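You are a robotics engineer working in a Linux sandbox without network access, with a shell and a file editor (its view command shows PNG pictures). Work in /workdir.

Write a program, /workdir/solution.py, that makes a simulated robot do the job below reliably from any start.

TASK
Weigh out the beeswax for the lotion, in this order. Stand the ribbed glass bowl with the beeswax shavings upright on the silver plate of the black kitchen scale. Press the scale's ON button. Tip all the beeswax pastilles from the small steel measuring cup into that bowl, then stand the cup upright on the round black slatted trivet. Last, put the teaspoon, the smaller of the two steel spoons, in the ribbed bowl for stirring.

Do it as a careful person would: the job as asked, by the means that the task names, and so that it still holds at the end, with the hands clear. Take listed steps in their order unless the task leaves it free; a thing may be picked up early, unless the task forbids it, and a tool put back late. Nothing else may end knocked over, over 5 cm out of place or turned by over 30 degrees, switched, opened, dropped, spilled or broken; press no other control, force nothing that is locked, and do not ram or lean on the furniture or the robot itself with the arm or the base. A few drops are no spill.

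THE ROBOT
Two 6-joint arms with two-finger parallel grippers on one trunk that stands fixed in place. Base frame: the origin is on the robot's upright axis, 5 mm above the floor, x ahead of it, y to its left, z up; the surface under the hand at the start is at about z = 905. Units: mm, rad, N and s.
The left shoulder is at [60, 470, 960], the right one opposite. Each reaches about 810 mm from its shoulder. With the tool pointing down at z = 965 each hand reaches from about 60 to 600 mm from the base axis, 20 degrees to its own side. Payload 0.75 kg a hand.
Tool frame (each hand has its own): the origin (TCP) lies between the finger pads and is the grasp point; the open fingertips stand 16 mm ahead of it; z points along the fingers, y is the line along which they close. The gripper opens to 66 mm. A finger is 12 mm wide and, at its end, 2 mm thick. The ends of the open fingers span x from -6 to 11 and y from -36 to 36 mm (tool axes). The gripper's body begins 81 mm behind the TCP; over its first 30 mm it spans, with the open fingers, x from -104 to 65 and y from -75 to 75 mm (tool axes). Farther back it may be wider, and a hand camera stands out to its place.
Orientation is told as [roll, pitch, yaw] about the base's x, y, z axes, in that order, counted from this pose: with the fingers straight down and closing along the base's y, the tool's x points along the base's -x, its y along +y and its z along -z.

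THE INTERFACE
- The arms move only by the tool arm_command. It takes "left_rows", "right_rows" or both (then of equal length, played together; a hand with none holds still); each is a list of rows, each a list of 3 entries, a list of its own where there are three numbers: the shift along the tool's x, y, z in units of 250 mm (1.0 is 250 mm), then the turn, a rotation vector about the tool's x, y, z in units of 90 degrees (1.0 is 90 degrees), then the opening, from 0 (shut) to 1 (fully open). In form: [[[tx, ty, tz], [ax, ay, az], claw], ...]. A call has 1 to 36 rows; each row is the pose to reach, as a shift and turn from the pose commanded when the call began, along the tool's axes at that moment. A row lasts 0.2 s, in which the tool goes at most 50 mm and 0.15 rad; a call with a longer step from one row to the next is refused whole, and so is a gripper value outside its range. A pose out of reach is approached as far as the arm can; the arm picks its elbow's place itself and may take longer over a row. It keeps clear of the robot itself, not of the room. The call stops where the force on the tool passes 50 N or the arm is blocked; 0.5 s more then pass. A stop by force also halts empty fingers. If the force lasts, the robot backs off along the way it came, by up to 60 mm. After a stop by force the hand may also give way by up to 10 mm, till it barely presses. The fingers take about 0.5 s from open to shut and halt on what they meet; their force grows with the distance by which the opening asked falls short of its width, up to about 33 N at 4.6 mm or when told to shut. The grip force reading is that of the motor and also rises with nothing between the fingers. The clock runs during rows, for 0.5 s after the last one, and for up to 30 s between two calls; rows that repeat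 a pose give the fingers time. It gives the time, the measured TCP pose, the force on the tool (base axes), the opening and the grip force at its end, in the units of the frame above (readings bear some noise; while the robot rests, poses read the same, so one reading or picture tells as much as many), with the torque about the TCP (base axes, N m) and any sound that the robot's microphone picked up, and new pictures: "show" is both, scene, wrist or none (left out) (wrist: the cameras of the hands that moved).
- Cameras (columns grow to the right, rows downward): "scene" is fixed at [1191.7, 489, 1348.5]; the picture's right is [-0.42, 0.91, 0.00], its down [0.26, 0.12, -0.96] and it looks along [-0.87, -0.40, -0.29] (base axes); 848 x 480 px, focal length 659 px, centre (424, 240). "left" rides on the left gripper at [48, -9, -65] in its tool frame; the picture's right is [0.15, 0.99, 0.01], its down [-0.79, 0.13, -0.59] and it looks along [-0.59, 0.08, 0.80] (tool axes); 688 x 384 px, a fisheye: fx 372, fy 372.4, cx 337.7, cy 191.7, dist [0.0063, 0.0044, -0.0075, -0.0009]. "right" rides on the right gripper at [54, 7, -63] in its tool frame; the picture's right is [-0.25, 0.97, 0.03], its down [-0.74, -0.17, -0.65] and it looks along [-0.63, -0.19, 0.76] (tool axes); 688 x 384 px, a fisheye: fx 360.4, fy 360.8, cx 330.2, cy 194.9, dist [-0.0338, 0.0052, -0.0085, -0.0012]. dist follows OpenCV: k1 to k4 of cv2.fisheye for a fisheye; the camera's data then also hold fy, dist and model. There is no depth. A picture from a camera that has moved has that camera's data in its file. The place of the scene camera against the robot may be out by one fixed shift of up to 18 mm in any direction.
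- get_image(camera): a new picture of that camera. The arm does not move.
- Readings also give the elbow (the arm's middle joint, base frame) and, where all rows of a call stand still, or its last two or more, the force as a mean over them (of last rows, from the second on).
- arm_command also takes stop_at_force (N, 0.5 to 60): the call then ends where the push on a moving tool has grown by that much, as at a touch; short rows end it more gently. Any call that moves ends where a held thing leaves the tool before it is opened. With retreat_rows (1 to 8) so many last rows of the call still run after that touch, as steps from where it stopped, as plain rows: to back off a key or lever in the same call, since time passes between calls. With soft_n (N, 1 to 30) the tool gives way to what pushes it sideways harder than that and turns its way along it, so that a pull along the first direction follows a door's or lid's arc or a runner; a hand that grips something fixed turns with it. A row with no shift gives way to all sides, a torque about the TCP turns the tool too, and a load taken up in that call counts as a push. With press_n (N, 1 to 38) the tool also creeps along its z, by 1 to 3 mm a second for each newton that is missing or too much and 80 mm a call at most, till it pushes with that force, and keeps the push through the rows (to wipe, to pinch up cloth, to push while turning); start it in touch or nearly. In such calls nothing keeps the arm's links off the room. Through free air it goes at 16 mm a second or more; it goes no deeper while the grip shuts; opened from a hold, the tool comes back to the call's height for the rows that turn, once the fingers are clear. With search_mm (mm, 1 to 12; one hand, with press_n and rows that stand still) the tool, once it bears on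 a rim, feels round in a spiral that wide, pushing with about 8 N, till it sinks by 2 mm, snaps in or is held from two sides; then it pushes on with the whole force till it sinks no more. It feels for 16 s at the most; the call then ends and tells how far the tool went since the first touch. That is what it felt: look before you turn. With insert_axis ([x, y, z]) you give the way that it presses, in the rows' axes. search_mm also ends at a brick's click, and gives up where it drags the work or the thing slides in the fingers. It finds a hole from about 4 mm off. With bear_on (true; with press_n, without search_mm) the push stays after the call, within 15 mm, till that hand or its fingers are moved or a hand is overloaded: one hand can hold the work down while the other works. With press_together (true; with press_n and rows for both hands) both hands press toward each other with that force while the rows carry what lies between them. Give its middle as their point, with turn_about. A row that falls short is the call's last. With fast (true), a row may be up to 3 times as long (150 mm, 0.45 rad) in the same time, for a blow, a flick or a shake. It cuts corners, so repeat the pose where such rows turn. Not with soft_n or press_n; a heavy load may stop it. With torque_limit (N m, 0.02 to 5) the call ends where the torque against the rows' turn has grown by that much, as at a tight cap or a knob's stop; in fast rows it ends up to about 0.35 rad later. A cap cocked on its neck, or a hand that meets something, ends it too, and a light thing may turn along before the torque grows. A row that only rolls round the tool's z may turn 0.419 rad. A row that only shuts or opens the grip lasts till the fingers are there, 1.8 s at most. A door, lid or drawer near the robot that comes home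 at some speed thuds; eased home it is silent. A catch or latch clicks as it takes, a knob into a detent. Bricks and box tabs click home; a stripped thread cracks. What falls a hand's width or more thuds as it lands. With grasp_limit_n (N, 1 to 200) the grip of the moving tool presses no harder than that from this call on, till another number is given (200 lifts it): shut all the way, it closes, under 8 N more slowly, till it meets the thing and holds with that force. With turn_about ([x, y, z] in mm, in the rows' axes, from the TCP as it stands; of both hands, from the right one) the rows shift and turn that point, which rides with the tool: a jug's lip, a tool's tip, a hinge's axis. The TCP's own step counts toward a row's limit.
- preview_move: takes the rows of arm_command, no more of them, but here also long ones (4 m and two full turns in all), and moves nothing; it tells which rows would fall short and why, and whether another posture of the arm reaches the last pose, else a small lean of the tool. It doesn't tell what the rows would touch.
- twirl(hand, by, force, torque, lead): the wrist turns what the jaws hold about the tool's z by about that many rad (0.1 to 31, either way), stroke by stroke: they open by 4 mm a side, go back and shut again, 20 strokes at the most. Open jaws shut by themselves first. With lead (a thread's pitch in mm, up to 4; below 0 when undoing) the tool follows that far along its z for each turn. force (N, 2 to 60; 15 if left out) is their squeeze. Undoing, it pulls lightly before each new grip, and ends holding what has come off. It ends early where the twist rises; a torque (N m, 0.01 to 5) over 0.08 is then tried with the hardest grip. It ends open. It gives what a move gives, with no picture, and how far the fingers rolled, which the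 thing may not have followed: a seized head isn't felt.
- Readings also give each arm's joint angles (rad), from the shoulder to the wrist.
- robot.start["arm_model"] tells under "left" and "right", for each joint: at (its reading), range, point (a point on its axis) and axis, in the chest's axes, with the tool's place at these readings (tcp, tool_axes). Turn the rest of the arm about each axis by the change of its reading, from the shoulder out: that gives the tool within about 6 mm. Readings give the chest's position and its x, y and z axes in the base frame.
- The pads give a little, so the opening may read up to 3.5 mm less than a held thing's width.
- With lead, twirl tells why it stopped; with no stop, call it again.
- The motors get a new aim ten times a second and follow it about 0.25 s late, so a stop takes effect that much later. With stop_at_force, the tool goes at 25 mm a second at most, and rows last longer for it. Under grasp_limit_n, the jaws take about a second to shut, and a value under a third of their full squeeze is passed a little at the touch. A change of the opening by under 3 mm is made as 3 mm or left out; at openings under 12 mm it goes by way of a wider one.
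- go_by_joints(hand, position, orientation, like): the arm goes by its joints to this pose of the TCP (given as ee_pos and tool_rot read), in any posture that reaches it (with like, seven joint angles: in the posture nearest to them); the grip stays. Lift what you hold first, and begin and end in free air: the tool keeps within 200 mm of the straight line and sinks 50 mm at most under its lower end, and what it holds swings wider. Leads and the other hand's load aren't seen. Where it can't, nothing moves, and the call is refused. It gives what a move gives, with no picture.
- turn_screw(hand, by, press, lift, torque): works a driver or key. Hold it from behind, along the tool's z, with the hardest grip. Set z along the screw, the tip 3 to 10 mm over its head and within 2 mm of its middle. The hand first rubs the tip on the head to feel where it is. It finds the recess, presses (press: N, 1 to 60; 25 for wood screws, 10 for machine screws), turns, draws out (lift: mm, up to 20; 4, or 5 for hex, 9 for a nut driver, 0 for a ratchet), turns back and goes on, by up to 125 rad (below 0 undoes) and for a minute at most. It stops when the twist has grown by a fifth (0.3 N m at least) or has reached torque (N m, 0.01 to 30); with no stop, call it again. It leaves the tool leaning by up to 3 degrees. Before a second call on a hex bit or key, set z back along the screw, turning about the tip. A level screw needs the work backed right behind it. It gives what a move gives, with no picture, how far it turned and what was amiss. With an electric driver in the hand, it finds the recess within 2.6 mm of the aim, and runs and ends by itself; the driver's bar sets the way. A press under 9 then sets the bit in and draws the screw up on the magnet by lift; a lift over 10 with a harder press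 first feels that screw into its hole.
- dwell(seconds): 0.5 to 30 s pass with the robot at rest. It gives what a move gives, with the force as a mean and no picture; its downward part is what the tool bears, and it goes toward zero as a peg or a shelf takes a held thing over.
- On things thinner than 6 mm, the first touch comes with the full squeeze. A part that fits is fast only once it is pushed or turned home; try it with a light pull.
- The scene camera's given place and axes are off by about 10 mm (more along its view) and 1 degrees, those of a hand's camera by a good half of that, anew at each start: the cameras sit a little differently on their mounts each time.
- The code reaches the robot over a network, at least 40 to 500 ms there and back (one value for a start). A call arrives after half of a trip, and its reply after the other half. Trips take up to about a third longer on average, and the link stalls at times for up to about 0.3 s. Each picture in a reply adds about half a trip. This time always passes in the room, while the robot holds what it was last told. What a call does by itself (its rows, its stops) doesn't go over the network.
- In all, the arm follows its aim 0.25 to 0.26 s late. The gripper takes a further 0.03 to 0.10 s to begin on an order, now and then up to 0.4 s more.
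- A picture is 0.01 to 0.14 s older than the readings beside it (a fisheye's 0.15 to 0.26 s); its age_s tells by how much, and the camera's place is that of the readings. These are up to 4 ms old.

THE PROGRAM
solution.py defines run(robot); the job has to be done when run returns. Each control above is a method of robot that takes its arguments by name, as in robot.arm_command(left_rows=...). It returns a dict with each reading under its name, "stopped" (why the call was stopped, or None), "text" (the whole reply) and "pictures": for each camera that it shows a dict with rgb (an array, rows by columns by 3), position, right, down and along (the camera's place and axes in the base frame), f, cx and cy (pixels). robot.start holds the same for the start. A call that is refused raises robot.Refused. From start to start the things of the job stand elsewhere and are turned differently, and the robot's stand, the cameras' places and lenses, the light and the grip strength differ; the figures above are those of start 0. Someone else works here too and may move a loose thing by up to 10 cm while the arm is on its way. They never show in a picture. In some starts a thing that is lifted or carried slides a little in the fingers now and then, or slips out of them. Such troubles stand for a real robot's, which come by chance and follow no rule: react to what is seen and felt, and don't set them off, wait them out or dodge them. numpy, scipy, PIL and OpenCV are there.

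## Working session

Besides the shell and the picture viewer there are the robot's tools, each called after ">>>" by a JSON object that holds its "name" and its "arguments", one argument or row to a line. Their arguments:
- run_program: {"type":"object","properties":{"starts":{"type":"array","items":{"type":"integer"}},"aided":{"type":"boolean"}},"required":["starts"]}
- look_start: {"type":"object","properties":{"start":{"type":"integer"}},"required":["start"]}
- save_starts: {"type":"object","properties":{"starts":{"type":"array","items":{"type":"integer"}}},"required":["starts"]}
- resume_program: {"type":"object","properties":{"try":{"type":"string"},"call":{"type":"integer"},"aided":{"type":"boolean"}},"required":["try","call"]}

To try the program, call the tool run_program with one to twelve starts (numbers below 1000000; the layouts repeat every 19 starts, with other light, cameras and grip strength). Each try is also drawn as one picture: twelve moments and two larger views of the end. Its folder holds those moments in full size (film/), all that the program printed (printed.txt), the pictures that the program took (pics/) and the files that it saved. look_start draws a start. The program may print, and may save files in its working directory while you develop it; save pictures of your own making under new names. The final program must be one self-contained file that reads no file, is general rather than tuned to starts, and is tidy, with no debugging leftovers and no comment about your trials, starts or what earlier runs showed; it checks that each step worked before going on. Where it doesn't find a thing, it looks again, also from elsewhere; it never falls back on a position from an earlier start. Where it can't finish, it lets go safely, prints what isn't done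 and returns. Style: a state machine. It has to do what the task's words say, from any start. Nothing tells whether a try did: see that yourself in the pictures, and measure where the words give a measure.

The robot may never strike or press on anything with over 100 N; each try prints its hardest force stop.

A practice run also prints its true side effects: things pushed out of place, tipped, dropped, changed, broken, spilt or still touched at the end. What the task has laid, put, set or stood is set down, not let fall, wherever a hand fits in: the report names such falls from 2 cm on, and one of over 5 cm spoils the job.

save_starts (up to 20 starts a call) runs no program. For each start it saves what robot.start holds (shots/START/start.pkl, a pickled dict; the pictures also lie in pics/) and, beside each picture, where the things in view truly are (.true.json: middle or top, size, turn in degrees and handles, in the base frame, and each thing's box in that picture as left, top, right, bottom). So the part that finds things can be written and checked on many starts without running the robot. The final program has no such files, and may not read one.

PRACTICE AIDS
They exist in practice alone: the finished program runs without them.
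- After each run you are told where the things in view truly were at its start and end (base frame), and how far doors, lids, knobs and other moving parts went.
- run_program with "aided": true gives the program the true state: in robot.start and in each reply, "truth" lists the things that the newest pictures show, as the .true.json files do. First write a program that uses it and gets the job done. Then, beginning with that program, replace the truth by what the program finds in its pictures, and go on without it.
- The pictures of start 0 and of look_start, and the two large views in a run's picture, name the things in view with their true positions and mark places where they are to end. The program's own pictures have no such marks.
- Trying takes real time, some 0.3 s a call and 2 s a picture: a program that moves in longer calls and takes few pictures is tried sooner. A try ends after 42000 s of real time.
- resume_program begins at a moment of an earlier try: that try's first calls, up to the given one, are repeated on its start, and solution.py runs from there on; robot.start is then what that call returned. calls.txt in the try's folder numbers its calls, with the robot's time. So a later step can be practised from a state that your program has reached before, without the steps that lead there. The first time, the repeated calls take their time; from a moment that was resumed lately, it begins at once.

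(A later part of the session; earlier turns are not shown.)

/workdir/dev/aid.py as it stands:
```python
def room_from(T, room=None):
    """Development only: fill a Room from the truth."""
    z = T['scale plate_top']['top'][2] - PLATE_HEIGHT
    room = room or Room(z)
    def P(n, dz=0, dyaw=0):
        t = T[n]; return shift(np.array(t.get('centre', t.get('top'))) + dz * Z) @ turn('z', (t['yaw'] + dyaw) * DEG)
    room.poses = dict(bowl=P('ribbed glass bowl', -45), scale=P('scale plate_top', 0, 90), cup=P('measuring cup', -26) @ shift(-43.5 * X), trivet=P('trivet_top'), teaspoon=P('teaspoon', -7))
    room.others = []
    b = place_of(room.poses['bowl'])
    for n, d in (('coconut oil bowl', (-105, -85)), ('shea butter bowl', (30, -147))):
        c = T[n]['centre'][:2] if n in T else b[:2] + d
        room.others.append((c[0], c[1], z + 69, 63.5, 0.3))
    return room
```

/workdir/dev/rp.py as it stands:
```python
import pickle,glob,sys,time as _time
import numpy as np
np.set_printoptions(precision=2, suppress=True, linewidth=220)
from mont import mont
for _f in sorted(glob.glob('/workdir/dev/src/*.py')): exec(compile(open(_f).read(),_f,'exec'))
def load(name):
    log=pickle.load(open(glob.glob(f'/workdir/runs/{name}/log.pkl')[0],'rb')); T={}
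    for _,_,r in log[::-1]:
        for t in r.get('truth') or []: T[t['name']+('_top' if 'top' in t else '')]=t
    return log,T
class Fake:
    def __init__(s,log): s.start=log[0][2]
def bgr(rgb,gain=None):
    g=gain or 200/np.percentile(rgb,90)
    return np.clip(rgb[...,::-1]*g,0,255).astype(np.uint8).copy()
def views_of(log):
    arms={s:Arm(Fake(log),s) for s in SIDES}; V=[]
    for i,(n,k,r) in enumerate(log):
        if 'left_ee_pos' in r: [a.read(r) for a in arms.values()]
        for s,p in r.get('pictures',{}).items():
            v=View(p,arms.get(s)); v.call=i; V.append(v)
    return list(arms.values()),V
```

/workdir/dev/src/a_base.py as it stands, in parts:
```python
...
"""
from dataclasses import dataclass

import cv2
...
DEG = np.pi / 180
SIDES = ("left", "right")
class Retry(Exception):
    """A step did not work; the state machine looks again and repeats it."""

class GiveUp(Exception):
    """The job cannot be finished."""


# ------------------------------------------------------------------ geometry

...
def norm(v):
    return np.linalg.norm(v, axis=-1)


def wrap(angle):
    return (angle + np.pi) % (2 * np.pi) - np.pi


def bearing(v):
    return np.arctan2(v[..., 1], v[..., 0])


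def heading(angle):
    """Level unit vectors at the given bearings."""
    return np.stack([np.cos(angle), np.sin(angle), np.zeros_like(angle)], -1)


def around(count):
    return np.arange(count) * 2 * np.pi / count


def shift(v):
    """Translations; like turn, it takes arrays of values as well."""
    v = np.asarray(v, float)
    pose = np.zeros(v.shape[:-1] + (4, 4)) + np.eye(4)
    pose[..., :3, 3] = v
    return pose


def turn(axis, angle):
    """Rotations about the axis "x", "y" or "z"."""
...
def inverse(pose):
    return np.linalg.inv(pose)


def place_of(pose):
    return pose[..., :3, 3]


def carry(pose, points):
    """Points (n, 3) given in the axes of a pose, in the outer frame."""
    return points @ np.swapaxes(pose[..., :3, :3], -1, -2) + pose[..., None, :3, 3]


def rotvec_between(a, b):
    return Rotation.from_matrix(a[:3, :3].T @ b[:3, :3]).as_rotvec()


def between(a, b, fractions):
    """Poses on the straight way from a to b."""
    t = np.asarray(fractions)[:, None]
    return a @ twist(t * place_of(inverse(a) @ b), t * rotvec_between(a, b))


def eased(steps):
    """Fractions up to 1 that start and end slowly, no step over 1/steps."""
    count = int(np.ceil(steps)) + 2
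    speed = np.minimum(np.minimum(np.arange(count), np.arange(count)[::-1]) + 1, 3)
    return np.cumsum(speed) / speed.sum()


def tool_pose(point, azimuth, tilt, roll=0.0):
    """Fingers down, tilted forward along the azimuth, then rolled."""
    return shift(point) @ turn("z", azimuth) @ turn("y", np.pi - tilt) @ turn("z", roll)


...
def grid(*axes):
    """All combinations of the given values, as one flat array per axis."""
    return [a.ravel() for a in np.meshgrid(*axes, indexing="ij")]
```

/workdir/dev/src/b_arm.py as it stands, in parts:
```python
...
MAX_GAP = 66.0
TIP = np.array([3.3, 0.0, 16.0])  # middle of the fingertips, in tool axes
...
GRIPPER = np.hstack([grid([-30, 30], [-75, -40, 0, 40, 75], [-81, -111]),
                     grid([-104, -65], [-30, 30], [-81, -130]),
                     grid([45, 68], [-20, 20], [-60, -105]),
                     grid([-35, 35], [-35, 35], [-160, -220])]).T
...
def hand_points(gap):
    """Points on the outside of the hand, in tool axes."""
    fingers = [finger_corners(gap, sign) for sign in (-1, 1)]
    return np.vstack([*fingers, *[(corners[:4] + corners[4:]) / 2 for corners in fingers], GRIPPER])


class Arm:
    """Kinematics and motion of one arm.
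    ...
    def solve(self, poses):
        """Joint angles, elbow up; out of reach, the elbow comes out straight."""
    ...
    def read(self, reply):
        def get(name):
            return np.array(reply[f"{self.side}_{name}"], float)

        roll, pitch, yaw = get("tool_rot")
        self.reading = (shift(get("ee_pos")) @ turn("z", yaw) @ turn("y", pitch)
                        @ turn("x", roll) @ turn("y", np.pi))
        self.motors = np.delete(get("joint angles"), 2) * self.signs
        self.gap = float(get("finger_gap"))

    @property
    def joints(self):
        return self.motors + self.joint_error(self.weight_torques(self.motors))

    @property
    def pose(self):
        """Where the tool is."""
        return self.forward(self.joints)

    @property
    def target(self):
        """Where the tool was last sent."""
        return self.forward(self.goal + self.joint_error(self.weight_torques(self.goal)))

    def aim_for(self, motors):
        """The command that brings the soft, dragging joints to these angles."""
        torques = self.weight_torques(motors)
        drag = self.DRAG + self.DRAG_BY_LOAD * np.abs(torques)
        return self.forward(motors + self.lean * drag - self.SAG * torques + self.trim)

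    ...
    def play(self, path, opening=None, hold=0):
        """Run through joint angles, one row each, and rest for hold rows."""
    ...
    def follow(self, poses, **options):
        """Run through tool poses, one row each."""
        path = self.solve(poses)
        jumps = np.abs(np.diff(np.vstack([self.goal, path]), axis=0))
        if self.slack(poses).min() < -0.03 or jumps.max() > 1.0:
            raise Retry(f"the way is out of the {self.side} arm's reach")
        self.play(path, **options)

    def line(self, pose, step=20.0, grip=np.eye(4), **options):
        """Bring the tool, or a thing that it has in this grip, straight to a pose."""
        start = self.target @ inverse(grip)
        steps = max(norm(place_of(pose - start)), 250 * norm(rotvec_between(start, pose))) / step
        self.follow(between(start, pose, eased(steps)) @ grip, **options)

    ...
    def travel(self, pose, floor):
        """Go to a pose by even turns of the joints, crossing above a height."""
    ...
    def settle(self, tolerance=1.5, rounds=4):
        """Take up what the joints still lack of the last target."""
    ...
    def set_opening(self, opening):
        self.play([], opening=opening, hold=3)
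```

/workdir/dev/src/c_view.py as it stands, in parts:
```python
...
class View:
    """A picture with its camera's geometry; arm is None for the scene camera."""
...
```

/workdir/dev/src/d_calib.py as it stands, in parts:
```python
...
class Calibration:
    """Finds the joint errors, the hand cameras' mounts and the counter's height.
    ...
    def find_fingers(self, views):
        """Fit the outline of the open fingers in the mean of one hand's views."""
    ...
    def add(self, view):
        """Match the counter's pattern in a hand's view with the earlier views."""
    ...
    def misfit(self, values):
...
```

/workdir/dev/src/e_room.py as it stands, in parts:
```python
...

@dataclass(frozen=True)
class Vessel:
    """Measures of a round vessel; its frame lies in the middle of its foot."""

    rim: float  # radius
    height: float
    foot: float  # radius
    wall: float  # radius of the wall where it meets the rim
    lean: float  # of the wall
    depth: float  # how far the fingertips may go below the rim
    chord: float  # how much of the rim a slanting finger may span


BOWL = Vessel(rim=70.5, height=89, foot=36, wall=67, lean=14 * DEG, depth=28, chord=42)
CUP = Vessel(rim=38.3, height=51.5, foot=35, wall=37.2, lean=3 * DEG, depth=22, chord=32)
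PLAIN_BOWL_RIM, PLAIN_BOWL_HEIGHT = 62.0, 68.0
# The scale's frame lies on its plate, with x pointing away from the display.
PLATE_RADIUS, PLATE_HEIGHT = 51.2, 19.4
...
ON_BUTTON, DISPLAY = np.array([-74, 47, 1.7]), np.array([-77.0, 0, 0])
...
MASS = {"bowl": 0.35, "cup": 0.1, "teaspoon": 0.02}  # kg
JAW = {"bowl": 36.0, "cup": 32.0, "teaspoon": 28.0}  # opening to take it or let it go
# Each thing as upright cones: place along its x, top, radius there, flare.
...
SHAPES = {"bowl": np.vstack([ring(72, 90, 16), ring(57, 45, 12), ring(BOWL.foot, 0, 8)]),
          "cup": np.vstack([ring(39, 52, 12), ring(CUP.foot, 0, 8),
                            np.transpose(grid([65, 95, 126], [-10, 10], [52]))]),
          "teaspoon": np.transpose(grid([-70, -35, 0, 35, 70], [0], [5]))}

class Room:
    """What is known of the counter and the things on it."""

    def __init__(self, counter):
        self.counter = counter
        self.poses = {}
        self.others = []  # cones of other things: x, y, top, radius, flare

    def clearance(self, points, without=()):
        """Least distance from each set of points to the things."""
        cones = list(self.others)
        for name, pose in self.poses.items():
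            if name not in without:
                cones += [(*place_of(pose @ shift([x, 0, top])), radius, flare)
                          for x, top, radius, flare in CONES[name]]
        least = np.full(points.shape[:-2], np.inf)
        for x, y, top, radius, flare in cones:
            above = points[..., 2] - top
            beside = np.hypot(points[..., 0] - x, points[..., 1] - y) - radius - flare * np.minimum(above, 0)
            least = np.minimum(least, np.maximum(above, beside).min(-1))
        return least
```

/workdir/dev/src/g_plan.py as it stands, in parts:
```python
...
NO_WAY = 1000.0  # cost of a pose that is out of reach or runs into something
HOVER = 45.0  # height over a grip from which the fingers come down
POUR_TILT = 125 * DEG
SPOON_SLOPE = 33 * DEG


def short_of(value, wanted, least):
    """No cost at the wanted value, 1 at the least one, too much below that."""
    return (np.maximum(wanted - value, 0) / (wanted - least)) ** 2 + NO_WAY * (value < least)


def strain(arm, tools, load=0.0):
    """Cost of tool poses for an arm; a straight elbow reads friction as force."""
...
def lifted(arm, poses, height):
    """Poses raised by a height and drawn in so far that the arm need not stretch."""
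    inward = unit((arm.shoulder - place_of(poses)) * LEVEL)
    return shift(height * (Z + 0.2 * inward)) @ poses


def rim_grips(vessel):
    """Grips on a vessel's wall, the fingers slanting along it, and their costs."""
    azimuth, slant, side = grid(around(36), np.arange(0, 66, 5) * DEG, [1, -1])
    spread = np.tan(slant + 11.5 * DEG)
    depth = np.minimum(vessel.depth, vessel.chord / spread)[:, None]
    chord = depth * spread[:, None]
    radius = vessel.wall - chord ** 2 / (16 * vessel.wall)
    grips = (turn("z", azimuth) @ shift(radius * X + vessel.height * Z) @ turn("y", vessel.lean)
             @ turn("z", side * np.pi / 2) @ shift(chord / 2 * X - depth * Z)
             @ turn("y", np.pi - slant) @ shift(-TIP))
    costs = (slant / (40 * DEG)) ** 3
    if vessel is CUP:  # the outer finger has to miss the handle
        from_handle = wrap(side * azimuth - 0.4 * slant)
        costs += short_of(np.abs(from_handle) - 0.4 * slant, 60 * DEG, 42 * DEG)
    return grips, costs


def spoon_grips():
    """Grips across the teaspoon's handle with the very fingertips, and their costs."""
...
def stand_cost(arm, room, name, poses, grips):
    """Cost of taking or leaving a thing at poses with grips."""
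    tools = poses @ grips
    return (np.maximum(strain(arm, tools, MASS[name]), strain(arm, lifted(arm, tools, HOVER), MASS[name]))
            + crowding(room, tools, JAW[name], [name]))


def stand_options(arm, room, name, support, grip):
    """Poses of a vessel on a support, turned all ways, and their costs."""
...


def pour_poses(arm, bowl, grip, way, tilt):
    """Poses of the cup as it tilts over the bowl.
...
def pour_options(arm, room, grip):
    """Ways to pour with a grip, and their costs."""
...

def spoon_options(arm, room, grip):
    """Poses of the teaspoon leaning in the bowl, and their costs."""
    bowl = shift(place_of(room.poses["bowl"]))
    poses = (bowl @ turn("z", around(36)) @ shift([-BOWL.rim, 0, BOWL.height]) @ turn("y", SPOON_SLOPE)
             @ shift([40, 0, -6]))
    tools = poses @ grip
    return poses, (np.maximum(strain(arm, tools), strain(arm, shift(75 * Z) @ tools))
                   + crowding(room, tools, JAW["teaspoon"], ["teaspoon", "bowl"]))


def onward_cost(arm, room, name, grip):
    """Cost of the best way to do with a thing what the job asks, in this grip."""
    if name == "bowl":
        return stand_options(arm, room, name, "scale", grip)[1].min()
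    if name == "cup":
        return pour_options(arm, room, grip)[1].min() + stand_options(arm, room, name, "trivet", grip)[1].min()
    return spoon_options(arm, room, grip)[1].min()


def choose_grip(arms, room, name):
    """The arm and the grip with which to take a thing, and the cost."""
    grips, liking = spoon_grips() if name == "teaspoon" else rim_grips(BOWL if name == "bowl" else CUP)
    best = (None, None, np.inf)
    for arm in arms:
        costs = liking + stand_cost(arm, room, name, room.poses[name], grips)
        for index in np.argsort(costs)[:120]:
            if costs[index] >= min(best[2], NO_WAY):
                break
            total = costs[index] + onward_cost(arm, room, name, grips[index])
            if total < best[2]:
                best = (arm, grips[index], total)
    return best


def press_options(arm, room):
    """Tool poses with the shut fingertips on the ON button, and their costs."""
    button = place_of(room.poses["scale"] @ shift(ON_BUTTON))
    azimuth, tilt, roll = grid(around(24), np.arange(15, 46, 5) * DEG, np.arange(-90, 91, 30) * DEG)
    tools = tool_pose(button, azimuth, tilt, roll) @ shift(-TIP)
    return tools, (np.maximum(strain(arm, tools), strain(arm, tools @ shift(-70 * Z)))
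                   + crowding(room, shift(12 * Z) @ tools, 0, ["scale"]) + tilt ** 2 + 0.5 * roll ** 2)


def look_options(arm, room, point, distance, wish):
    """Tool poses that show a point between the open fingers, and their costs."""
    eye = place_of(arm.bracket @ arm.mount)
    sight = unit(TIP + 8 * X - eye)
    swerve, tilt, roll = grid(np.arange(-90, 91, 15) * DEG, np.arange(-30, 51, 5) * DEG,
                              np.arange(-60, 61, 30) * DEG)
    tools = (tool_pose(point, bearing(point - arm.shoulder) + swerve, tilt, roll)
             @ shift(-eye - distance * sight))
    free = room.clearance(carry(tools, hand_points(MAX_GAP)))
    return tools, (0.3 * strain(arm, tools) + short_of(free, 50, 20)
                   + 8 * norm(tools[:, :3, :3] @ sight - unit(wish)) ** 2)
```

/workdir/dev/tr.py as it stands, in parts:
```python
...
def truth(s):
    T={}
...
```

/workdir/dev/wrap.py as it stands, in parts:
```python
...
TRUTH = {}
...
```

```bash
cd /workdir/dev && python3 -c "
from rp import *
log,T=load('010_start0'); print([k for k in log[91][2] if 'left' not in k and 'right' not in k], log[91][2].get('heard'))
" && python3 - <<'EOF'
p='src/g_plan.py'; s=open(p).read()
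s=s.replace("SPOON_SLOPE = 33 * DEG","SPOON_SLOPE = 27 * DEG\nFIRM_SLANT, FAR_SLANT = 40 * DEG, 60 * DEG  # a cup creeps in fingers that slant more than the first")
s=s.replace('''def rim_grips(vessel):''','''def rim_grips(vessel, most_slant):''')
s=s.replace("np.arange(0, 66, 5) * DEG, [1, -1])","np.arange(0, most_slant + DEG, 5 * DEG), [1, -1])")
s=s.replace('''    if vessel is CUP:  # the outer finger has to miss the handle
        from_handle = wrap(side * azimuth - 0.4 * slant)
        costs += short_of(np.abs(from_handle) - 0.4 * slant, 60 * DEG, 42 * DEG)
''','''    if vessel is CUP:  # the outer finger has to miss the handle
        from_handle = np.abs(wrap(side * azimuth - 0.4 * slant)) - 0.4 * slant
        costs += short_of(from_handle, 65 * DEG, 42 * DEG) + 1.5 * (slant > FIRM_SLANT - DEG)
''')
a=s.index('def spoon_options'); b=s.index('def onward_cost')
s=s[:a]+'''def spoon_options(arm, room, grip):
    """Poses of the teaspoon leaning in the bowl, and their costs."""
    poses = (shift(place_of(room.poses["bowl"])) @ turn("z", around(36)) @ shift([-22, 0, 63])
             @ turn("y", SPOON_SLOPE))
    tools = poses @ grip
    free = room.clearance(carry(tools, GRIPPER), ["teaspoon"])
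    return poses, (np.maximum(strain(arm, tools), strain(arm, lifted(arm, tools, 65)))
                   + 3 * short_of(free, 25, 5))


'''+s[b:]
a=s.index('def choose_grip'); b=s.index('def press_options')
s=s[:a]+'''def choose_grip(arms, room, name):
    """The arm and the grip with which to take a thing, and the cost."""
    grips, liking = {"bowl": rim_grips(BOWL, FAR_SLANT), "cup": rim_grips(CUP, FIRM_SLANT),
                     "teaspoon": spoon_grips()}[name]
    best = (None, None, NO_WAY)
    for arm in arms:
        costs = liking + stand_cost(arm, room, name, room.poses[name], grips)
        for index in np.argsort(costs)[:60]:
            if costs[index] >= best[2]:
                break
            total = costs[index] + onward_cost(arm, room, name, grips[index])
            if total < best[2]:
                best = (arm, grips[index], total)
    return best


def choose_relay(arms, room, name):
    """Arm, grip and goal for shifting a thing to where it is better to take, and the cost there."""
    grips, liking = spoon_grips() if name == "teaspoon" else rim_grips(VESSELS[name], FAR_SLANT)
    start = room.poses[name]
    direction, distance, spin = grid(around(24), [30, 55, 80, 110, 150], np.arange(-60, 61, 30) * DEG)
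    moves = distance[:, None] * heading(direction)
    spots = shift(moves + (room.counter - start[2, 3]) * Z) @ start @ turn("z", spin)
    free = room.clearance(carry(spots, SHAPES[name]), [name])
    effort = distance / 80 + spin ** 2 + 2 * short_of(free, 40, 8) + NO_WAY * ~room.is_bare(spots, name)
    best = (None, None, None, NO_WAY)
    for taker in arms:
        rough = effort + np.maximum(norm(place_of(spots) - taker.shoulder) - EASY_REACH[name], 0) / 12
        for index in np.argsort(rough)[:10]:
            trial = replace(room, poses={**room.poses, name: spots[index]})
            later = effort[index] + choose_grip([taker], trial, name)[2]
            for arm in arms if later < best[3] else ():
                costs = liking + np.maximum(*[stand_cost(arm, room, name, pose, grips)
                                              for pose in (start, spots[index])])
                if costs.min() < NO_WAY and later + 0.1 * costs.min() < best[3]:
                    best = (arm, grips[costs.argmin()], spots[index], later + 0.1 * costs.min())
    return best


def carry_poses(arm, room, name, grip, goal):
    """The lowest clear, level way for a held thing from where it is to over its goal."""
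    start = arm.target @ inverse(grip)
    ends = np.array([start, goal])
    yaws = bearing(ends[:, :3, 0])
    tilts = turn("z", -yaws) @ shift(-place_of(ends)) @ ends
    short = wrap(yaws[1] - yaws[0])
    ways = []
    for spin, rise in zip(*grid([short, short - np.copysign(2 * np.pi, short)], np.arange(0, 121, 8))):
        first, last = (place_of(lifted(arm, end, ends[:, 2, 3].max() + rise - end[2, 3])) for end in ends)
        t = np.r_[0, eased(max(norm(last - first), 200 * abs(spin), 200 * norm(rotvec_between(*tilts))) / 18)]
        poses = shift(first + t[:, None] * (last - first)) @ turn("z", yaws[0] + t * spin) @ between(*tilts, t)
        points = carry(poses, np.vstack([SHAPES[name], carry(grip, hand_points(6))]))
        free = room.clearance(points, [name]) + np.maximum(12 - 0.3 * t * norm(last - first), 0)
        swing = np.abs(np.diff(arm.solve(poses @ grip), axis=0)).max()
        ways.append((strain(arm, poses @ grip, MASS[name] / 2).max() + short_of(-swing, -0.3, -0.8)
                     + 0.1 * short_of(free.min(), 12, 10) + rise / 8 + abs(spin), poses))
    return min(ways, key=lambda way: way[0])[1]


'''+s[b:]
s=s.replace("tools = tool_pose(button, azimuth, tilt, roll) @ shift(-TIP)","tools = tool_pose(button, azimuth, tilt, roll) @ shift(-TIP - 3 * X)")
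s=s.replace('''def short_of(''','''def cheapest(options, what):
    """The best of rated options."""
    choices, costs = options
    if costs.min() >= NO_WAY:
        raise Retry(f"there is no way {what}")
    return choices[costs.argmin()]


def short_of(''')
s=s.replace("POUR_TILT = 125 * DEG",'EASY_REACH = {"bowl": 650, "cup": 635, "teaspoon": 520}  # from the shoulder\nPOUR_TILT = 125 * DEG')
open(p,'w').write(s)
p='src/e_room.py'; s=open(p).read()
s=s.replace("PLAIN_BOWL_RIM, PLAIN",'VESSELS = {"bowl": BOWL, "cup": CUP}\nPLAIN_BOWL_RIM, PLAIN',1)
s=s.replace('"cup": 32.0','"cup": 30.0')
a=s.index('class Room'); b=s.index('    def clearance')
s=s[:a]+'''@dataclass
class Room:
    """What is known of the counter and the things on it."""

    counter: float = 905.0  # its height
    poses: dict = field(default_factory=dict)  # of the things of the job
    others: list = field(default_factory=list)  # cones of other things: x, y, top, radius, flare

    def is_bare(self, poses, name):
        return np.ones(len(poses), bool)

'''+s[b:]
open(p,'w').write(s)
p='src/a_base.py'; s=open(p).read()
s=s.replace("from dataclasses import dataclass\n","from collections import Counter\nfrom dataclasses import dataclass, field, replace\nfrom enum import Enum, auto\n")
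open(p,'w').write(s)
p='src/b_arm.py'; s=open(p).read()
s=s.replace('''        self.gap = float(get("finger_gap"))
''','''        self.gap = float(get("finger_gap"))
        self.heard = str(reply.get("heard", ""))
''')
open(p,'w').write(s)
EOF
cat > src/i_job.py <<'EOF'
# ------------------------------------------------------------------- the job

class State(Enum):
    SURVEY = auto()
    TAKE_BOWL = auto()
    STAND_BOWL = auto()
    CHECK_BOWL = auto()
    SWITCH_ON = auto()
    TAKE_CUP = auto()
    POUR = auto()
    STAND_CUP = auto()
    CHECK_CUP = auto()
    TAKE_TEASPOON = auto()
    LAY_TEASPOON = auto()
    CHECK_TEASPOON = auto()
    DONE = auto()


TAKE = {"bowl": State.TAKE_BOWL, "cup": State.TAKE_CUP, "teaspoon": State.TAKE_TEASPOON}
# Each part of the task, with the state that confirms it.
PARTS = ((State.CHECK_BOWL, "standing the ribbed bowl on the scale"),
         (State.SWITCH_ON, "switching the scale on"),
         (State.CHECK_CUP, "tipping the pastilles into the bowl and standing the cup on the trivet"),
         (State.CHECK_TEASPOON, "putting the teaspoon in the bowl"))
MOST_VISITS = 6  # to any one state
HELD_GAP = (0.6, 14.0)  # openings that tell of a wall or a handle between the shut fingers


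@dataclass
class Hold:
    arm: Arm
    name: str
    grip: np.ndarray
    origin: np.ndarray  # the pose from which the thing was taken


class Job:
    """The state machine: each state is a method that returns the next state."""

    def __init__(self, robot):
        self.troubles = (Retry, robot.Refused)
        self.arms = [Arm(robot, side) for side in SIDES]
        self.room = Room()
        self.eyes = Eyes(robot, self.arms, self.room)
        self.hold = None

    def run(self):
        state, visits = State.SURVEY, Counter()
        while state is not State.DONE and visits[state] < MOST_VISITS:
            visits[state] += 1
            try:
                state = getattr(self, state.name.lower())()
            except self.troubles as trouble:
                print(f"{state.name}: {trouble}")
                state = self.recover(state)
        self.withdraw()
        undone = [part for check, part in PARTS if check.value >= state.value]
        print("Not done: " + "; ".join(undone) if undone else "The job is done.")

    def recover(self, state):
        """Repeat the state, or take the thing anew if it has left the fingers."""
        if self.hold and self.hold.arm.gap < HELD_GAP[0]:
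            state = TAKE[self.hold.name]
            with suppress(*self.troubles):
                self.let_go()
        return state

    def withdraw(self):
        """Put back what is still held, and take both hands clear."""
        for step in (self.put_back, self.set_down_here):
            with suppress(*self.troubles):
                step()
        for arm in self.arms:
            with suppress(*self.troubles):
                self.eyes.park(arm)

    # States

    def survey(self):
        self.eyes.survey()
        return State.TAKE_BOWL

    def take_bowl(self):
        self.take("bowl", bound_for=["scale"])
        return State.STAND_BOWL

    def stand_bowl(self):
        self.stand_on("scale")
        return State.CHECK_BOWL

    def check_bowl(self):
        if not self.stands_on("bowl", "scale", 11):
            return State.TAKE_BOWL
        return State.SWITCH_ON

    def switch_on(self):
        arm = min(self.arms, key=lambda one: press_options(one, self.room)[1].min())
        if self.eyes.scale_is_on(arm):
            return State.TAKE_CUP
        press = cheapest(press_options(arm, self.room), "to the ON button")
        press = self.approach(arm, "scale", inverse(self.room.poses["scale"]) @ press)
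        arm.set_opening(0)
        arm.line(shift(12 * Z) @ press, step=10)
        arm.settle()
        for depth in np.arange(-6, 17, 2):
            arm.line(shift(-depth * Z) @ press, step=3)
            if "click" in arm.heard or arm.lag > 9:
                break
        arm.line(shift(-1.5 * Z) @ arm.target, step=3)
        arm.line(shift(14 * Z) @ press, step=7)
        arm.line(arm.target @ shift(-50 * Z))
        return State.SWITCH_ON

    def take_cup(self):
        self.take("cup", bound_for=["trivet", "bowl"])
        return State.POUR

    def pour(self):
        arm, grip = self.hold.arm, self.hold.grip
        way = cheapest(pour_options(arm, self.room, grip), "to pour")
        self.convey(pour_poses(arm, self.room.poses["bowl"], grip, way, np.zeros(())))
        tilts = np.r_[0:80 * DEG:5 * DEG, 80 * DEG:POUR_TILT:2 * DEG]
        shakes = POUR_TILT - np.array([0, 0, 0, 0, 5, 0, 5, 0, 5, 0, 0, 0, 0]) * DEG
        cups = pour_poses(arm, self.room.poses["bowl"], grip, way, np.r_[tilts, shakes, POUR_TILT:0:24j])
        arm.follow(cups @ self.hold.grip)
        return State.STAND_CUP

    def stand_cup(self):
        self.stand_on("trivet")
        return State.CHECK_CUP

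    def check_cup(self):
        if not (self.stands_on("cup", "trivet", 28) and self.eyes.cup_is_empty()):
            return State.TAKE_CUP
        return State.TAKE_TEASPOON

    def take_teaspoon(self):
        self.take("teaspoon", bound_for=["bowl"])
        return State.LAY_TEASPOON

    def lay_teaspoon(self):
        goal = cheapest(spoon_options(self.hold.arm, self.room, self.hold.grip), "into the bowl")
        self.convey(lifted(self.hold.arm, goal, 65))
        self.set_down(goal, margin=14)
        return State.CHECK_TEASPOON

    def check_teaspoon(self):
        return State.DONE if self.eyes.spoon_is_in_bowl() else State.TAKE_TEASPOON

    # Handling

    def take(self, name, bound_for):
        """Pick a thing up, after shifting it to a better place if need be."""
        self.put_back()
        for shifts_left in (2, 1, 0):
            self.eyes.locate(name, choose_grip(self.arms, self.room, name)[0])
            arm, grip, cost = choose_grip(self.arms, self.room, name)
            if cost < 6 or not shifts_left:
                break
            mover, hold, spot, cost_there = choose_relay(self.arms, self.room, name)
            if cost_there + 1.5 > cost:
                break
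            self.grasp(mover, name, hold)
            self.convey(shift(10 * Z) @ spot)
            self.set_down(spot)
        if arm is None:
            raise Retry(f"there is no way to take the {name}")
        for other in bound_for:
            self.eyes.locate(other, arm)
        self.grasp(arm, name, grip)

    def approach(self, arm, name, grip):
        """Look at a thing from just short of a grip; gives the tool's pose in that grip."""
        self.eyes.move(arm, lifted(arm, self.room.poses[name] @ grip @ shift(-60 * Z), 12))
        arm.settle(3)
        self.eyes.confirm(name, arm)
        return self.room.poses[name] @ grip

    def grasp(self, arm, name, grip):
        tool = self.approach(arm, name, grip)
        arm.line(lifted(arm, tool, 36), opening=JAW[name])
        arm.settle(3)
        arm.line(tool, step=7)
        blocked = arm.lag > 7
        if not blocked:
            arm.settle(rounds=2)
            arm.set_opening(12)
            arm.set_opening(0)
        if blocked or not HELD_GAP[0] < arm.gap < HELD_GAP[1]:
            arm.set_opening(JAW[name])
            arm.line(lifted(arm, tool, HOVER), step=10)
            raise Retry(f"the fingers missed the {name}")
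        self.hold = Hold(arm, name, grip, self.room.poses[name])
        arm.load = MASS[name]
        arm.line(lifted(arm, tool, 22), step=6)
        self.check_hold()

    def check_hold(self):
        """See how the thing now sits in the fingers."""
        hold = self.hold
        if hold.arm.gap < HELD_GAP[0]:
            raise Retry(f"the {hold.name} has left the fingers")
        hold.grip = self.eyes.grip_on(hold.name, hold.arm, hold.grip)
        self.room.poses[hold.name] = hold.arm.pose @ inverse(hold.grip)

    def convey(self, goal):
        arm, grip = self.hold.arm, self.hold.grip
        poses = carry_poses(arm, self.room, self.hold.name, grip, goal)
        arm.line(poses[0], step=14, grip=grip)
        arm.settle(4)
        arm.follow(poses @ grip)
        arm.line(goal, step=14, grip=grip)
        self.check_hold()

    def set_down(self, goal, margin=6):
        """Lower the held thing by touch, within a margin of the goal's height, and let go."""
        arm, grip = self.hold.arm, self.hold.grip
        arm.line(shift((margin + 2) * Z) @ goal, step=8, grip=grip)
        arm.settle()
        for height in np.arange(margin - 2, -margin - 5, -3):
            arm.line(shift(height * Z) @ goal, step=4, grip=grip)
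            if arm.lag > 3:
                break
        self.let_go()

    def let_go(self):
        hold, self.hold = self.hold, None
        arm = hold.arm
        self.room.poses[hold.name] = arm.pose @ inverse(hold.grip)
        arm.load = 0.0
        arm.line(arm.target, opening=arm.gap + 7)
        arm.set_opening(0.8 * JAW[hold.name])
        arm.line(lifted(arm, arm.target, HOVER), step=9)

    def put_back(self):
        if self.hold:
            self.convey(shift(12 * Z) @ self.hold.origin)
            self.set_down(self.hold.origin)

    def set_down_here(self):
        if self.hold:
            here = self.hold.arm.target @ inverse(self.hold.grip)
            half = (here[2, 3] - self.room.counter) / 2
            self.set_down(shift(-half * Z) @ here, margin=half)

    def stand_on(self, support):
        hold = self.hold
        self.check_hold()
        goal = cheapest(stand_options(hold.arm, self.room, hold.name, support, hold.grip), f"onto the {support}")
        self.convey(shift(16 * Z) @ goal)
        self.set_down(goal)

    def stands_on(self, name, support, tolerance):
        self.eyes.locate_pair(name, support)
        offset = norm(place_of(self.room.poses[name] - self.room.poses[support]))
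        if offset > tolerance:
            print(f"The {name} stands {offset:.0f} mm off the middle of the {support}.")
        return offset <= tolerance


def run(robot):
    Job(robot).run()
EOF
python3 - <<'EOF'
p='src/b_arm.py'; s=open(p).read()
s=s.replace('''    def aim_for(''','''    @property
    def lag(self):
        """How far the tool has stayed above its target, as when it bears on something."""
        return (self.pose - self.target)[2, 3]

    def aim_for(''')
open(p,'w').write(s)
p='src/a_base.py'; s=open(p).read()
s=s.replace("from dataclasses","from contextlib import suppress\nfrom dataclasses",1)
s=s.replace('''class GiveUp(Exception):
    """The job cannot be finished."""


''','')
open(p,'w').write(s)
EOF
cat > aid_eyes.py <<'EOF'
NAMES = dict(bowl='ribbed glass bowl', cup='measuring cup', teaspoon='teaspoon', scale='scale plate_top', trivet='trivet_top')
FOCUS = dict(bowl=70 * Z, cup=45 * Z + 20 * X, teaspoon=5 * Z, scale=-25 * X, trivet=0 * Z)
class Eyes:
    def __init__(s, robot, arms, room): s.robot, s.arms, s.room, s.cal, s.busy = robot, arms, room, Calibration(arms), None
    def park(s, arm): arm.travel(tool_pose(arm.shoulder + [240, 0, 230], 0, 0), s.room.counter + 180)
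    def move(s, arm, pose):
        if s.busy not in (None, arm): s.park(s.busy)
        s.busy = arm; arm.opening = MAX_GAP; arm.travel(pose, s.room.counter + 170)
    def snap(s, arm, tag, name=None):
        arm.play([], hold=1); v = View(s.robot.get_image(camera=arm.side)['pictures'][arm.side], arm); n = len(REC.log) - 1
        REC.log[-1][1]['tag'] = (tag, name)
        if tag != 'survey': s.robot.get_image(camera='scene')
        if name: print(n, arm.side, tag, name, 'gap', arm.gap, 'slant', (np.arccos(-arm.pose[2, 2]) / DEG).round(), [TRUTH[NAMES[name]].get(k) for k in ('centre', 'top', 'tilt', 'yaw') if k in TRUTH[NAMES[name]]])
        return v
    def true(s, name): return shift((s.cal.counter - TRUTH['scale plate_top']['top'][2] + PLATE_HEIGHT) * Z) @ room_from(TRUTH).poses[name]
    def survey(s):
        allv = []
        for arm in s.arms:
            inw = -np.sign(arm.shoulder[1]); views = [View(s.robot.start['pictures'][arm.side], arm)]
            for az, r, h, tilt, roll in ((-20, 290, 270, 5, 0), (-5, 390, 215, 8, 10), (25, 390, 215, 8, -25), (50, 420, 200, 10, -20), (60, 260, 250, 15, 10), (30, 260, 280, 5, 10)):
                az = az * DEG * inw
                s.move(arm, tool_pose(arm.shoulder + r * heading(az) + h * Z, az, tilt * DEG, -roll * DEG * inw)); views.append(s.snap(arm, 'survey'))
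            s.cal.find_fingers(views); allv += views
        for v in allv: s.cal.add(v)
        s.cal.solve((30, 8, 2, 1)); s.room.counter = s.cal.counter; room_from(TRUTH, s.room)
        print('counter', s.cal.counter, TRUTH['teaspoon']['foot_top_z'], np.median(np.abs(s.cal.misfit(s.cal.values))))
    def look(s, arm, point, tag, name, d=235, wish=-Z):
        arm = arm or min(s.arms, key=lambda a: norm(a.shoulder - point))
        s.move(arm, cheapest(look_options(arm, s.room, point, d, wish), 'to look')); s.cal.add(s.snap(arm, tag, name)); s.cal.solve(); s.room.counter = s.cal.counter
    def locate(s, name, arm=None):
        s.look(arm, place_of(s.room.poses[name] @ shift(FOCUS[name])), 'locate', name); s.room.poses[name] = s.true(name)
    def locate_pair(s, name, support):
        s.look(s.busy, place_of(s.room.poses[support]) + 30 * Z, 'pair', name, 260, -Z + .25 * s.room.poses['scale'][:3, 0] * (name == 'bowl'))
        for n in (name, support): s.room.poses[n] = s.true(n)
        print('   offset', place_of(s.room.poses[name] - s.room.poses[support]))
    def confirm(s, name, arm):
        s.snap(arm, 'confirm', name); old = s.room.poses[name]; new = s.true(name)
        if name == 'bowl': new[:3, :3] = old[:3, :3]
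        s.room.poses[name] = new
        if norm(place_of(new - old)) > 12: raise Retry(f'the {name} has been moved')
    def grip_on(s, name, arm, grip):
        s.snap(arm, 'held', name); REC.log[-2][1]['grip'] = grip
        c = dict(bowl=45 * Z, cup=26 * Z + 43.5 * X, teaspoon=7 * Z)[name]
        now = arm.pose @ inverse(grip) @ shift(c); t = s.true(name) @ shift(c)
        print('   in hand', place_of(t - now).round(1), (wrap(bearing(t[:3, 0]) - bearing(now[:3, 0])) / DEG).round())
        new = shift(place_of(t)) @ turn('z', bearing(t[:3, 0]) - bearing(now[:3, 0])) @ shift(-place_of(now)) @ now @ shift(-c)
        return inverse(new) @ arm.pose
    def scale_is_on(s, arm):
        sc = s.room.poses['scale']; s.look(arm, place_of(sc @ shift(DISPLAY)), 'display', 'scale', 210, .5 * sc[:3, 0] - Z); s.room.poses['scale'] = s.true('scale')
        return any('click' in str(r.get('heard')) for _, _, r in REC.log)
    def cup_is_empty(s): return True
    def spoon_is_in_bowl(s):
        s.look(s.busy, place_of(s.room.poses['bowl']) + 60 * Z, 'spoon_in', 'teaspoon'); s.scale_is_on(s.busy); return True
EOF
cat > t15.py <<'EOF'
from rp import *
import time
from tr import truth
exec(open('aid.py').read())
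log,T=load('007_start2'); arms=[Arm(Fake(log),s) for s in SIDES]
def info(arm,room,name,g):
    t=room.poses[name]@g
    return '%s %s sl %2.0f b %.2f'%(name[:4],arm.side[0],np.arccos(-t[2,2])/DEG,arm.solve(t)[2]-arm.crank)
for s in range(19):
    room=room_from(truth(s)); out=[]; t0=time.time()
    for name in ('bowl','cup','teaspoon'):
        for k in range(3):
            arm,g,c=choose_grip(arms,room,name)
            if c<6 or k==2: break
            m,h,spot,c2=choose_relay(arms,room,name)
            if c2+1.5>c: break
            out.append('RELAY(%.0f) '%c+info(m,room,name,h)+' %s'%place_of(spot-room.poses[name])[:2].round()); room.poses[name]=spot
        if arm is None: out.append(name+' NONE'); continue
        if name!='bowl': out.append(info(arm,room,name,g)+' c %.1f'%c)
        if name=='bowl': room.poses['bowl']=room.poses['scale']
        if name=='cup':
            o,c=pour_options(arm,room,g); out.append('pour %4.0f %d'%(wrap(o[c.argmin()][0]-bearing(place_of(g)))/DEG,o[c.argmin()][2]))
            p,c=stand_options(arm,room,'cup','trivet',g); room.poses['cup']=p[c.argmin()]
    print('%2d'%s,' | '.join(out),'%.0fs'%(time.time()-t0))
EOF
python3 t15.py
```

```text
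['stopped', 'text', 'time_s', 'chest position', 'chest axes', 'heard', 'truth', 'pictures'] click
 0 RELAY(1000) cup l sl 55 b 0.74 [-57.  57.] | cup l sl 35 b 0.90 c 3.2 | pour  140 13 | teas r sl 11 b 1.01 c 3.6 5s
 1 RELAY(1000) cup l sl 50 b 0.71 [-57.  57.] | cup l sl 35 b 0.97 c 3.7 | pour -160 26 | teas r sl 10 b 1.50 c 1.2 4s
 2 RELAY(1000) cup l sl 55 b 0.73 [-69.  40.] | cup l sl 35 b 0.90 c 1.6 | pour  100 13 | teas l sl 22 b 0.58 c 4.7 4s
 3 RELAY(1000) cup l sl 50 b 0.76 [-69.  40.] | cup l sl 30 b 0.92 c 1.5 | pour -100 13 | teas l sl  5 b 0.78 c 1.2 9s
 4 RELAY(6) cup l sl 50 b 0.82 [-48.  27.] | cup l sl 35 b 0.89 c 1.6 | pour -100 13 | teas l sl  5 b 0.78 c 1.3 4s
 5 RELAY(1000) cup r sl 50 b 0.68 [-69. -40.] | cup r sl 35 b 0.85 c 2.7 | pour  -80 13 | teas r sl  5 b 1.72 c 1.4 3s
 6 RELAY(1000) cup l sl 60 b 0.50 [-78.  78.] | cup l sl 35 b 0.89 c 1.6 | pour  100 13 | teas l sl 11 b 0.77 c 1.4 7s
 7 cup l sl 35 b 0.66 c 4.5 | pour  140 13 | teas l sl 14 b 0.56 c 4.6 0s
 8 cup NONE | teas r sl  0 b 1.64 c 1.4 6s
 9 RELAY(1000) cup l sl 60 b 0.68 [-78.  78.] | cup l sl 35 b 0.94 c 4.8 | pour -160 26 | teas r sl 10 b 1.19 c 1.4 6s
10 cup l sl 30 b 0.95 c 1.4 | pour -100 13 | teas l sl  0 b 1.62 c 0.2 1s
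11 cup l sl 30 b 0.87 c 1.9 | pour   80 13 | teas l sl 14 b 0.83 c 3.8 0s
12 cup l sl 35 b 0.78 c 2.1 | pour  -80 13 | teas l sl 11 b 0.88 c 0.8 0s
13 cup l sl 20 b 1.06 c 2.2 | pour  100 13 | teas l sl  5 b 0.65 c 2.0 1s
14 RELAY(1000) cup l sl 60 b 0.64 [-78.  78.] | cup l sl 35 b 0.95 c 3.6 | pour -160 26 | teas r sl 11 b 1.02 c 3.3 4s
15 cup r sl 35 b 0.63 c 5.3 | pour -160 26 | teas r sl 10 b 1.56 c 1.5 0s
16 cup r sl 35 b 0.68 c 3.7 | pour  140 13 | teas r sl  0 b 2.05 c 0.7 0s
17 cup r sl 20 b 1.24 c 1.9 | pour -120 13 | teas r sl 10 b 2.14 c 0.4 1s
18 RELAY(9) cup l sl 50 b 0.78 [-77.  21.] | cup l sl 35 b 0.96 c 4.0 | pour  160 26 | teas r sl 11 b 1.65 c 3.8 6s
```

```bash
cd /workdir/dev && python3 - <<'EOF'
p='src/g_plan.py'; s=open(p).read()
a=s.index('def onward_cost'); b=s.index('    best = (None, None, NO_WAY)')
s=s[:a]+'''def onward_cost(arm, room, name, target, grip):
    """Cost of the best way to bring a thing to its target in this grip."""
    if target != "bowl":
        return stand_options(arm, room, name, target, grip)[1].min()
    if name == "cup":
        to_trivet = onward_cost(arm, room, name, "trivet", grip)
        return pour_options(arm, room, grip)[1].min() + min(to_trivet, NEW_GRIP)
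    return spoon_options(arm, room, grip)[1].min()


def grips_for(name, most_slant):
    return spoon_grips() if name == "teaspoon" else rim_grips(VESSELS[name], most_slant)


def choose_grip(arms, room, name, target):
    """The arm and the grip with which to take a thing to its target, and the cost."""
    grips, liking = grips_for(name, FIRM_SLANT if target == "bowl" else FAR_SLANT)
'''+s[b:]
s=s.replace("onward_cost(arm, room, name, grips[index])","onward_cost(arm, room, name, target, grips[index])")
s=s.replace("def choose_relay(arms, room, name):","def choose_relay(arms, room, name, target):")
s=s.replace('''spoon_grips() if name == "teaspoon" else rim_grips(VESSELS[name], FAR_SLANT)''','grips_for(name, FAR_SLANT)')
s=s.replace("choose_grip([taker], trial, name)","choose_grip([taker], trial, name, target)")
s=s.replace("HOVER = 45.0","NEW_GRIP = 3.0  # cost of setting a thing down to take it anew\nHOVER = 45.0")
open(p,'w').write(s)
p='src/i_job.py'; s=open(p).read()
s=s.replace("    STAND_CUP = auto()","    TAKE_EMPTY_CUP = auto()\n    STAND_CUP = auto()")
s=s.replace('''TAKE = {"bowl": State.TAKE_BOWL, "cup": State.TAKE_CUP, "teaspoon": State.TAKE_TEASPOON}
''','''# The states that begin with a thing in the hand, and the states that take it.
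TAKE_FOR = {State.STAND_BOWL: State.TAKE_BOWL, State.POUR: State.TAKE_CUP,
            State.STAND_CUP: State.TAKE_EMPTY_CUP, State.LAY_TEASPOON: State.TAKE_TEASPOON}
''')
s=s.replace('''            state = TAKE[self.hold.name]
            with suppress(*self.troubles):
                self.let_go()
        return state
''','''            with suppress(*self.troubles):
                self.let_go()
        return state if self.hold else TAKE_FOR.get(state, state)
''')
s=s.replace('self.take("bowl", bound_for=["scale"])','self.take("bowl", "scale")')
s=s.replace('self.take("cup", bound_for=["trivet", "bowl"])','self.eyes.locate("trivet")\n        self.take("cup", "bowl")')
s=s.replace('self.take("teaspoon", bound_for=["bowl"])','self.take("teaspoon", "bowl")')
s=s.replace('''        arm.follow(cups @ self.hold.grip)
        return State.STAND_CUP
''','''        arm.follow(cups @ self.hold.grip)
        if onward_cost(arm, self.room, "cup", "trivet", self.hold.grip) < NO_WAY:
            return State.STAND_CUP
        return State.TAKE_EMPTY_CUP

    def take_empty_cup(self):
        self.take("cup", "trivet")
        return State.STAND_CUP
''')
s=s.replace('''        if not (self.stands_on("cup", "trivet", 28) and self.eyes.cup_is_empty()):
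            return State.TAKE_CUP
        return State.TAKE_TEASPOON
''','''        stands = self.stands_on("cup", "trivet", 24)
        if not self.eyes.cup_is_empty():
            return State.TAKE_CUP
        return State.TAKE_TEASPOON if stands else State.TAKE_EMPTY_CUP
''')
s=s.replace("def take(self, name, bound_for)","def take(self, name, target)").replace("self.room, name)","self.room, name, target)")
s=s.replace('''        for other in bound_for:
            self.eyes.locate(other, arm)
''','''        self.eyes.locate(target, arm)
''')
open(p,'w').write(s)
p='t15.py'; s=open(p).read()
s=s.replace("for name in ('bowl','cup','teaspoon'):","for name,tg in (('bowl','scale'),('cup','bowl'),('teaspoon','bowl')):").replace("arms,room,name)","arms,room,name,tg)").replace("range(19)","map(int,sys.argv[1:])")
open(p,'w').write(s)
EOF
python3 t15.py 8 15; cat > build_aided.sh <<'EOF'
cd /workdir; cat dev/src/[a-e]*.py dev/src/g_*.py dev/aid.py dev/aid_eyes.py dev/src/i_*.py dev/wrap.py > solution.py
EOF
sh build_aided.sh; df -h /workdir | tail -1; du -sh ../runs/010_start0
```

```text
 8 RELAY(8) cup r sl 35 b 0.58 [-39. -39.] | cup r sl 35 b 0.90 c 5.4 | pour  140 13 | teas r sl  0 b 1.64 c 1.4 6s
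15 cup r sl 35 b 0.63 c 5.3 | pour -160 26 | teas r sl 10 b 1.56 c 1.5 0s
/dev/vda        252G  2.1G   80G   3% /
106M	../runs/010_start0
```

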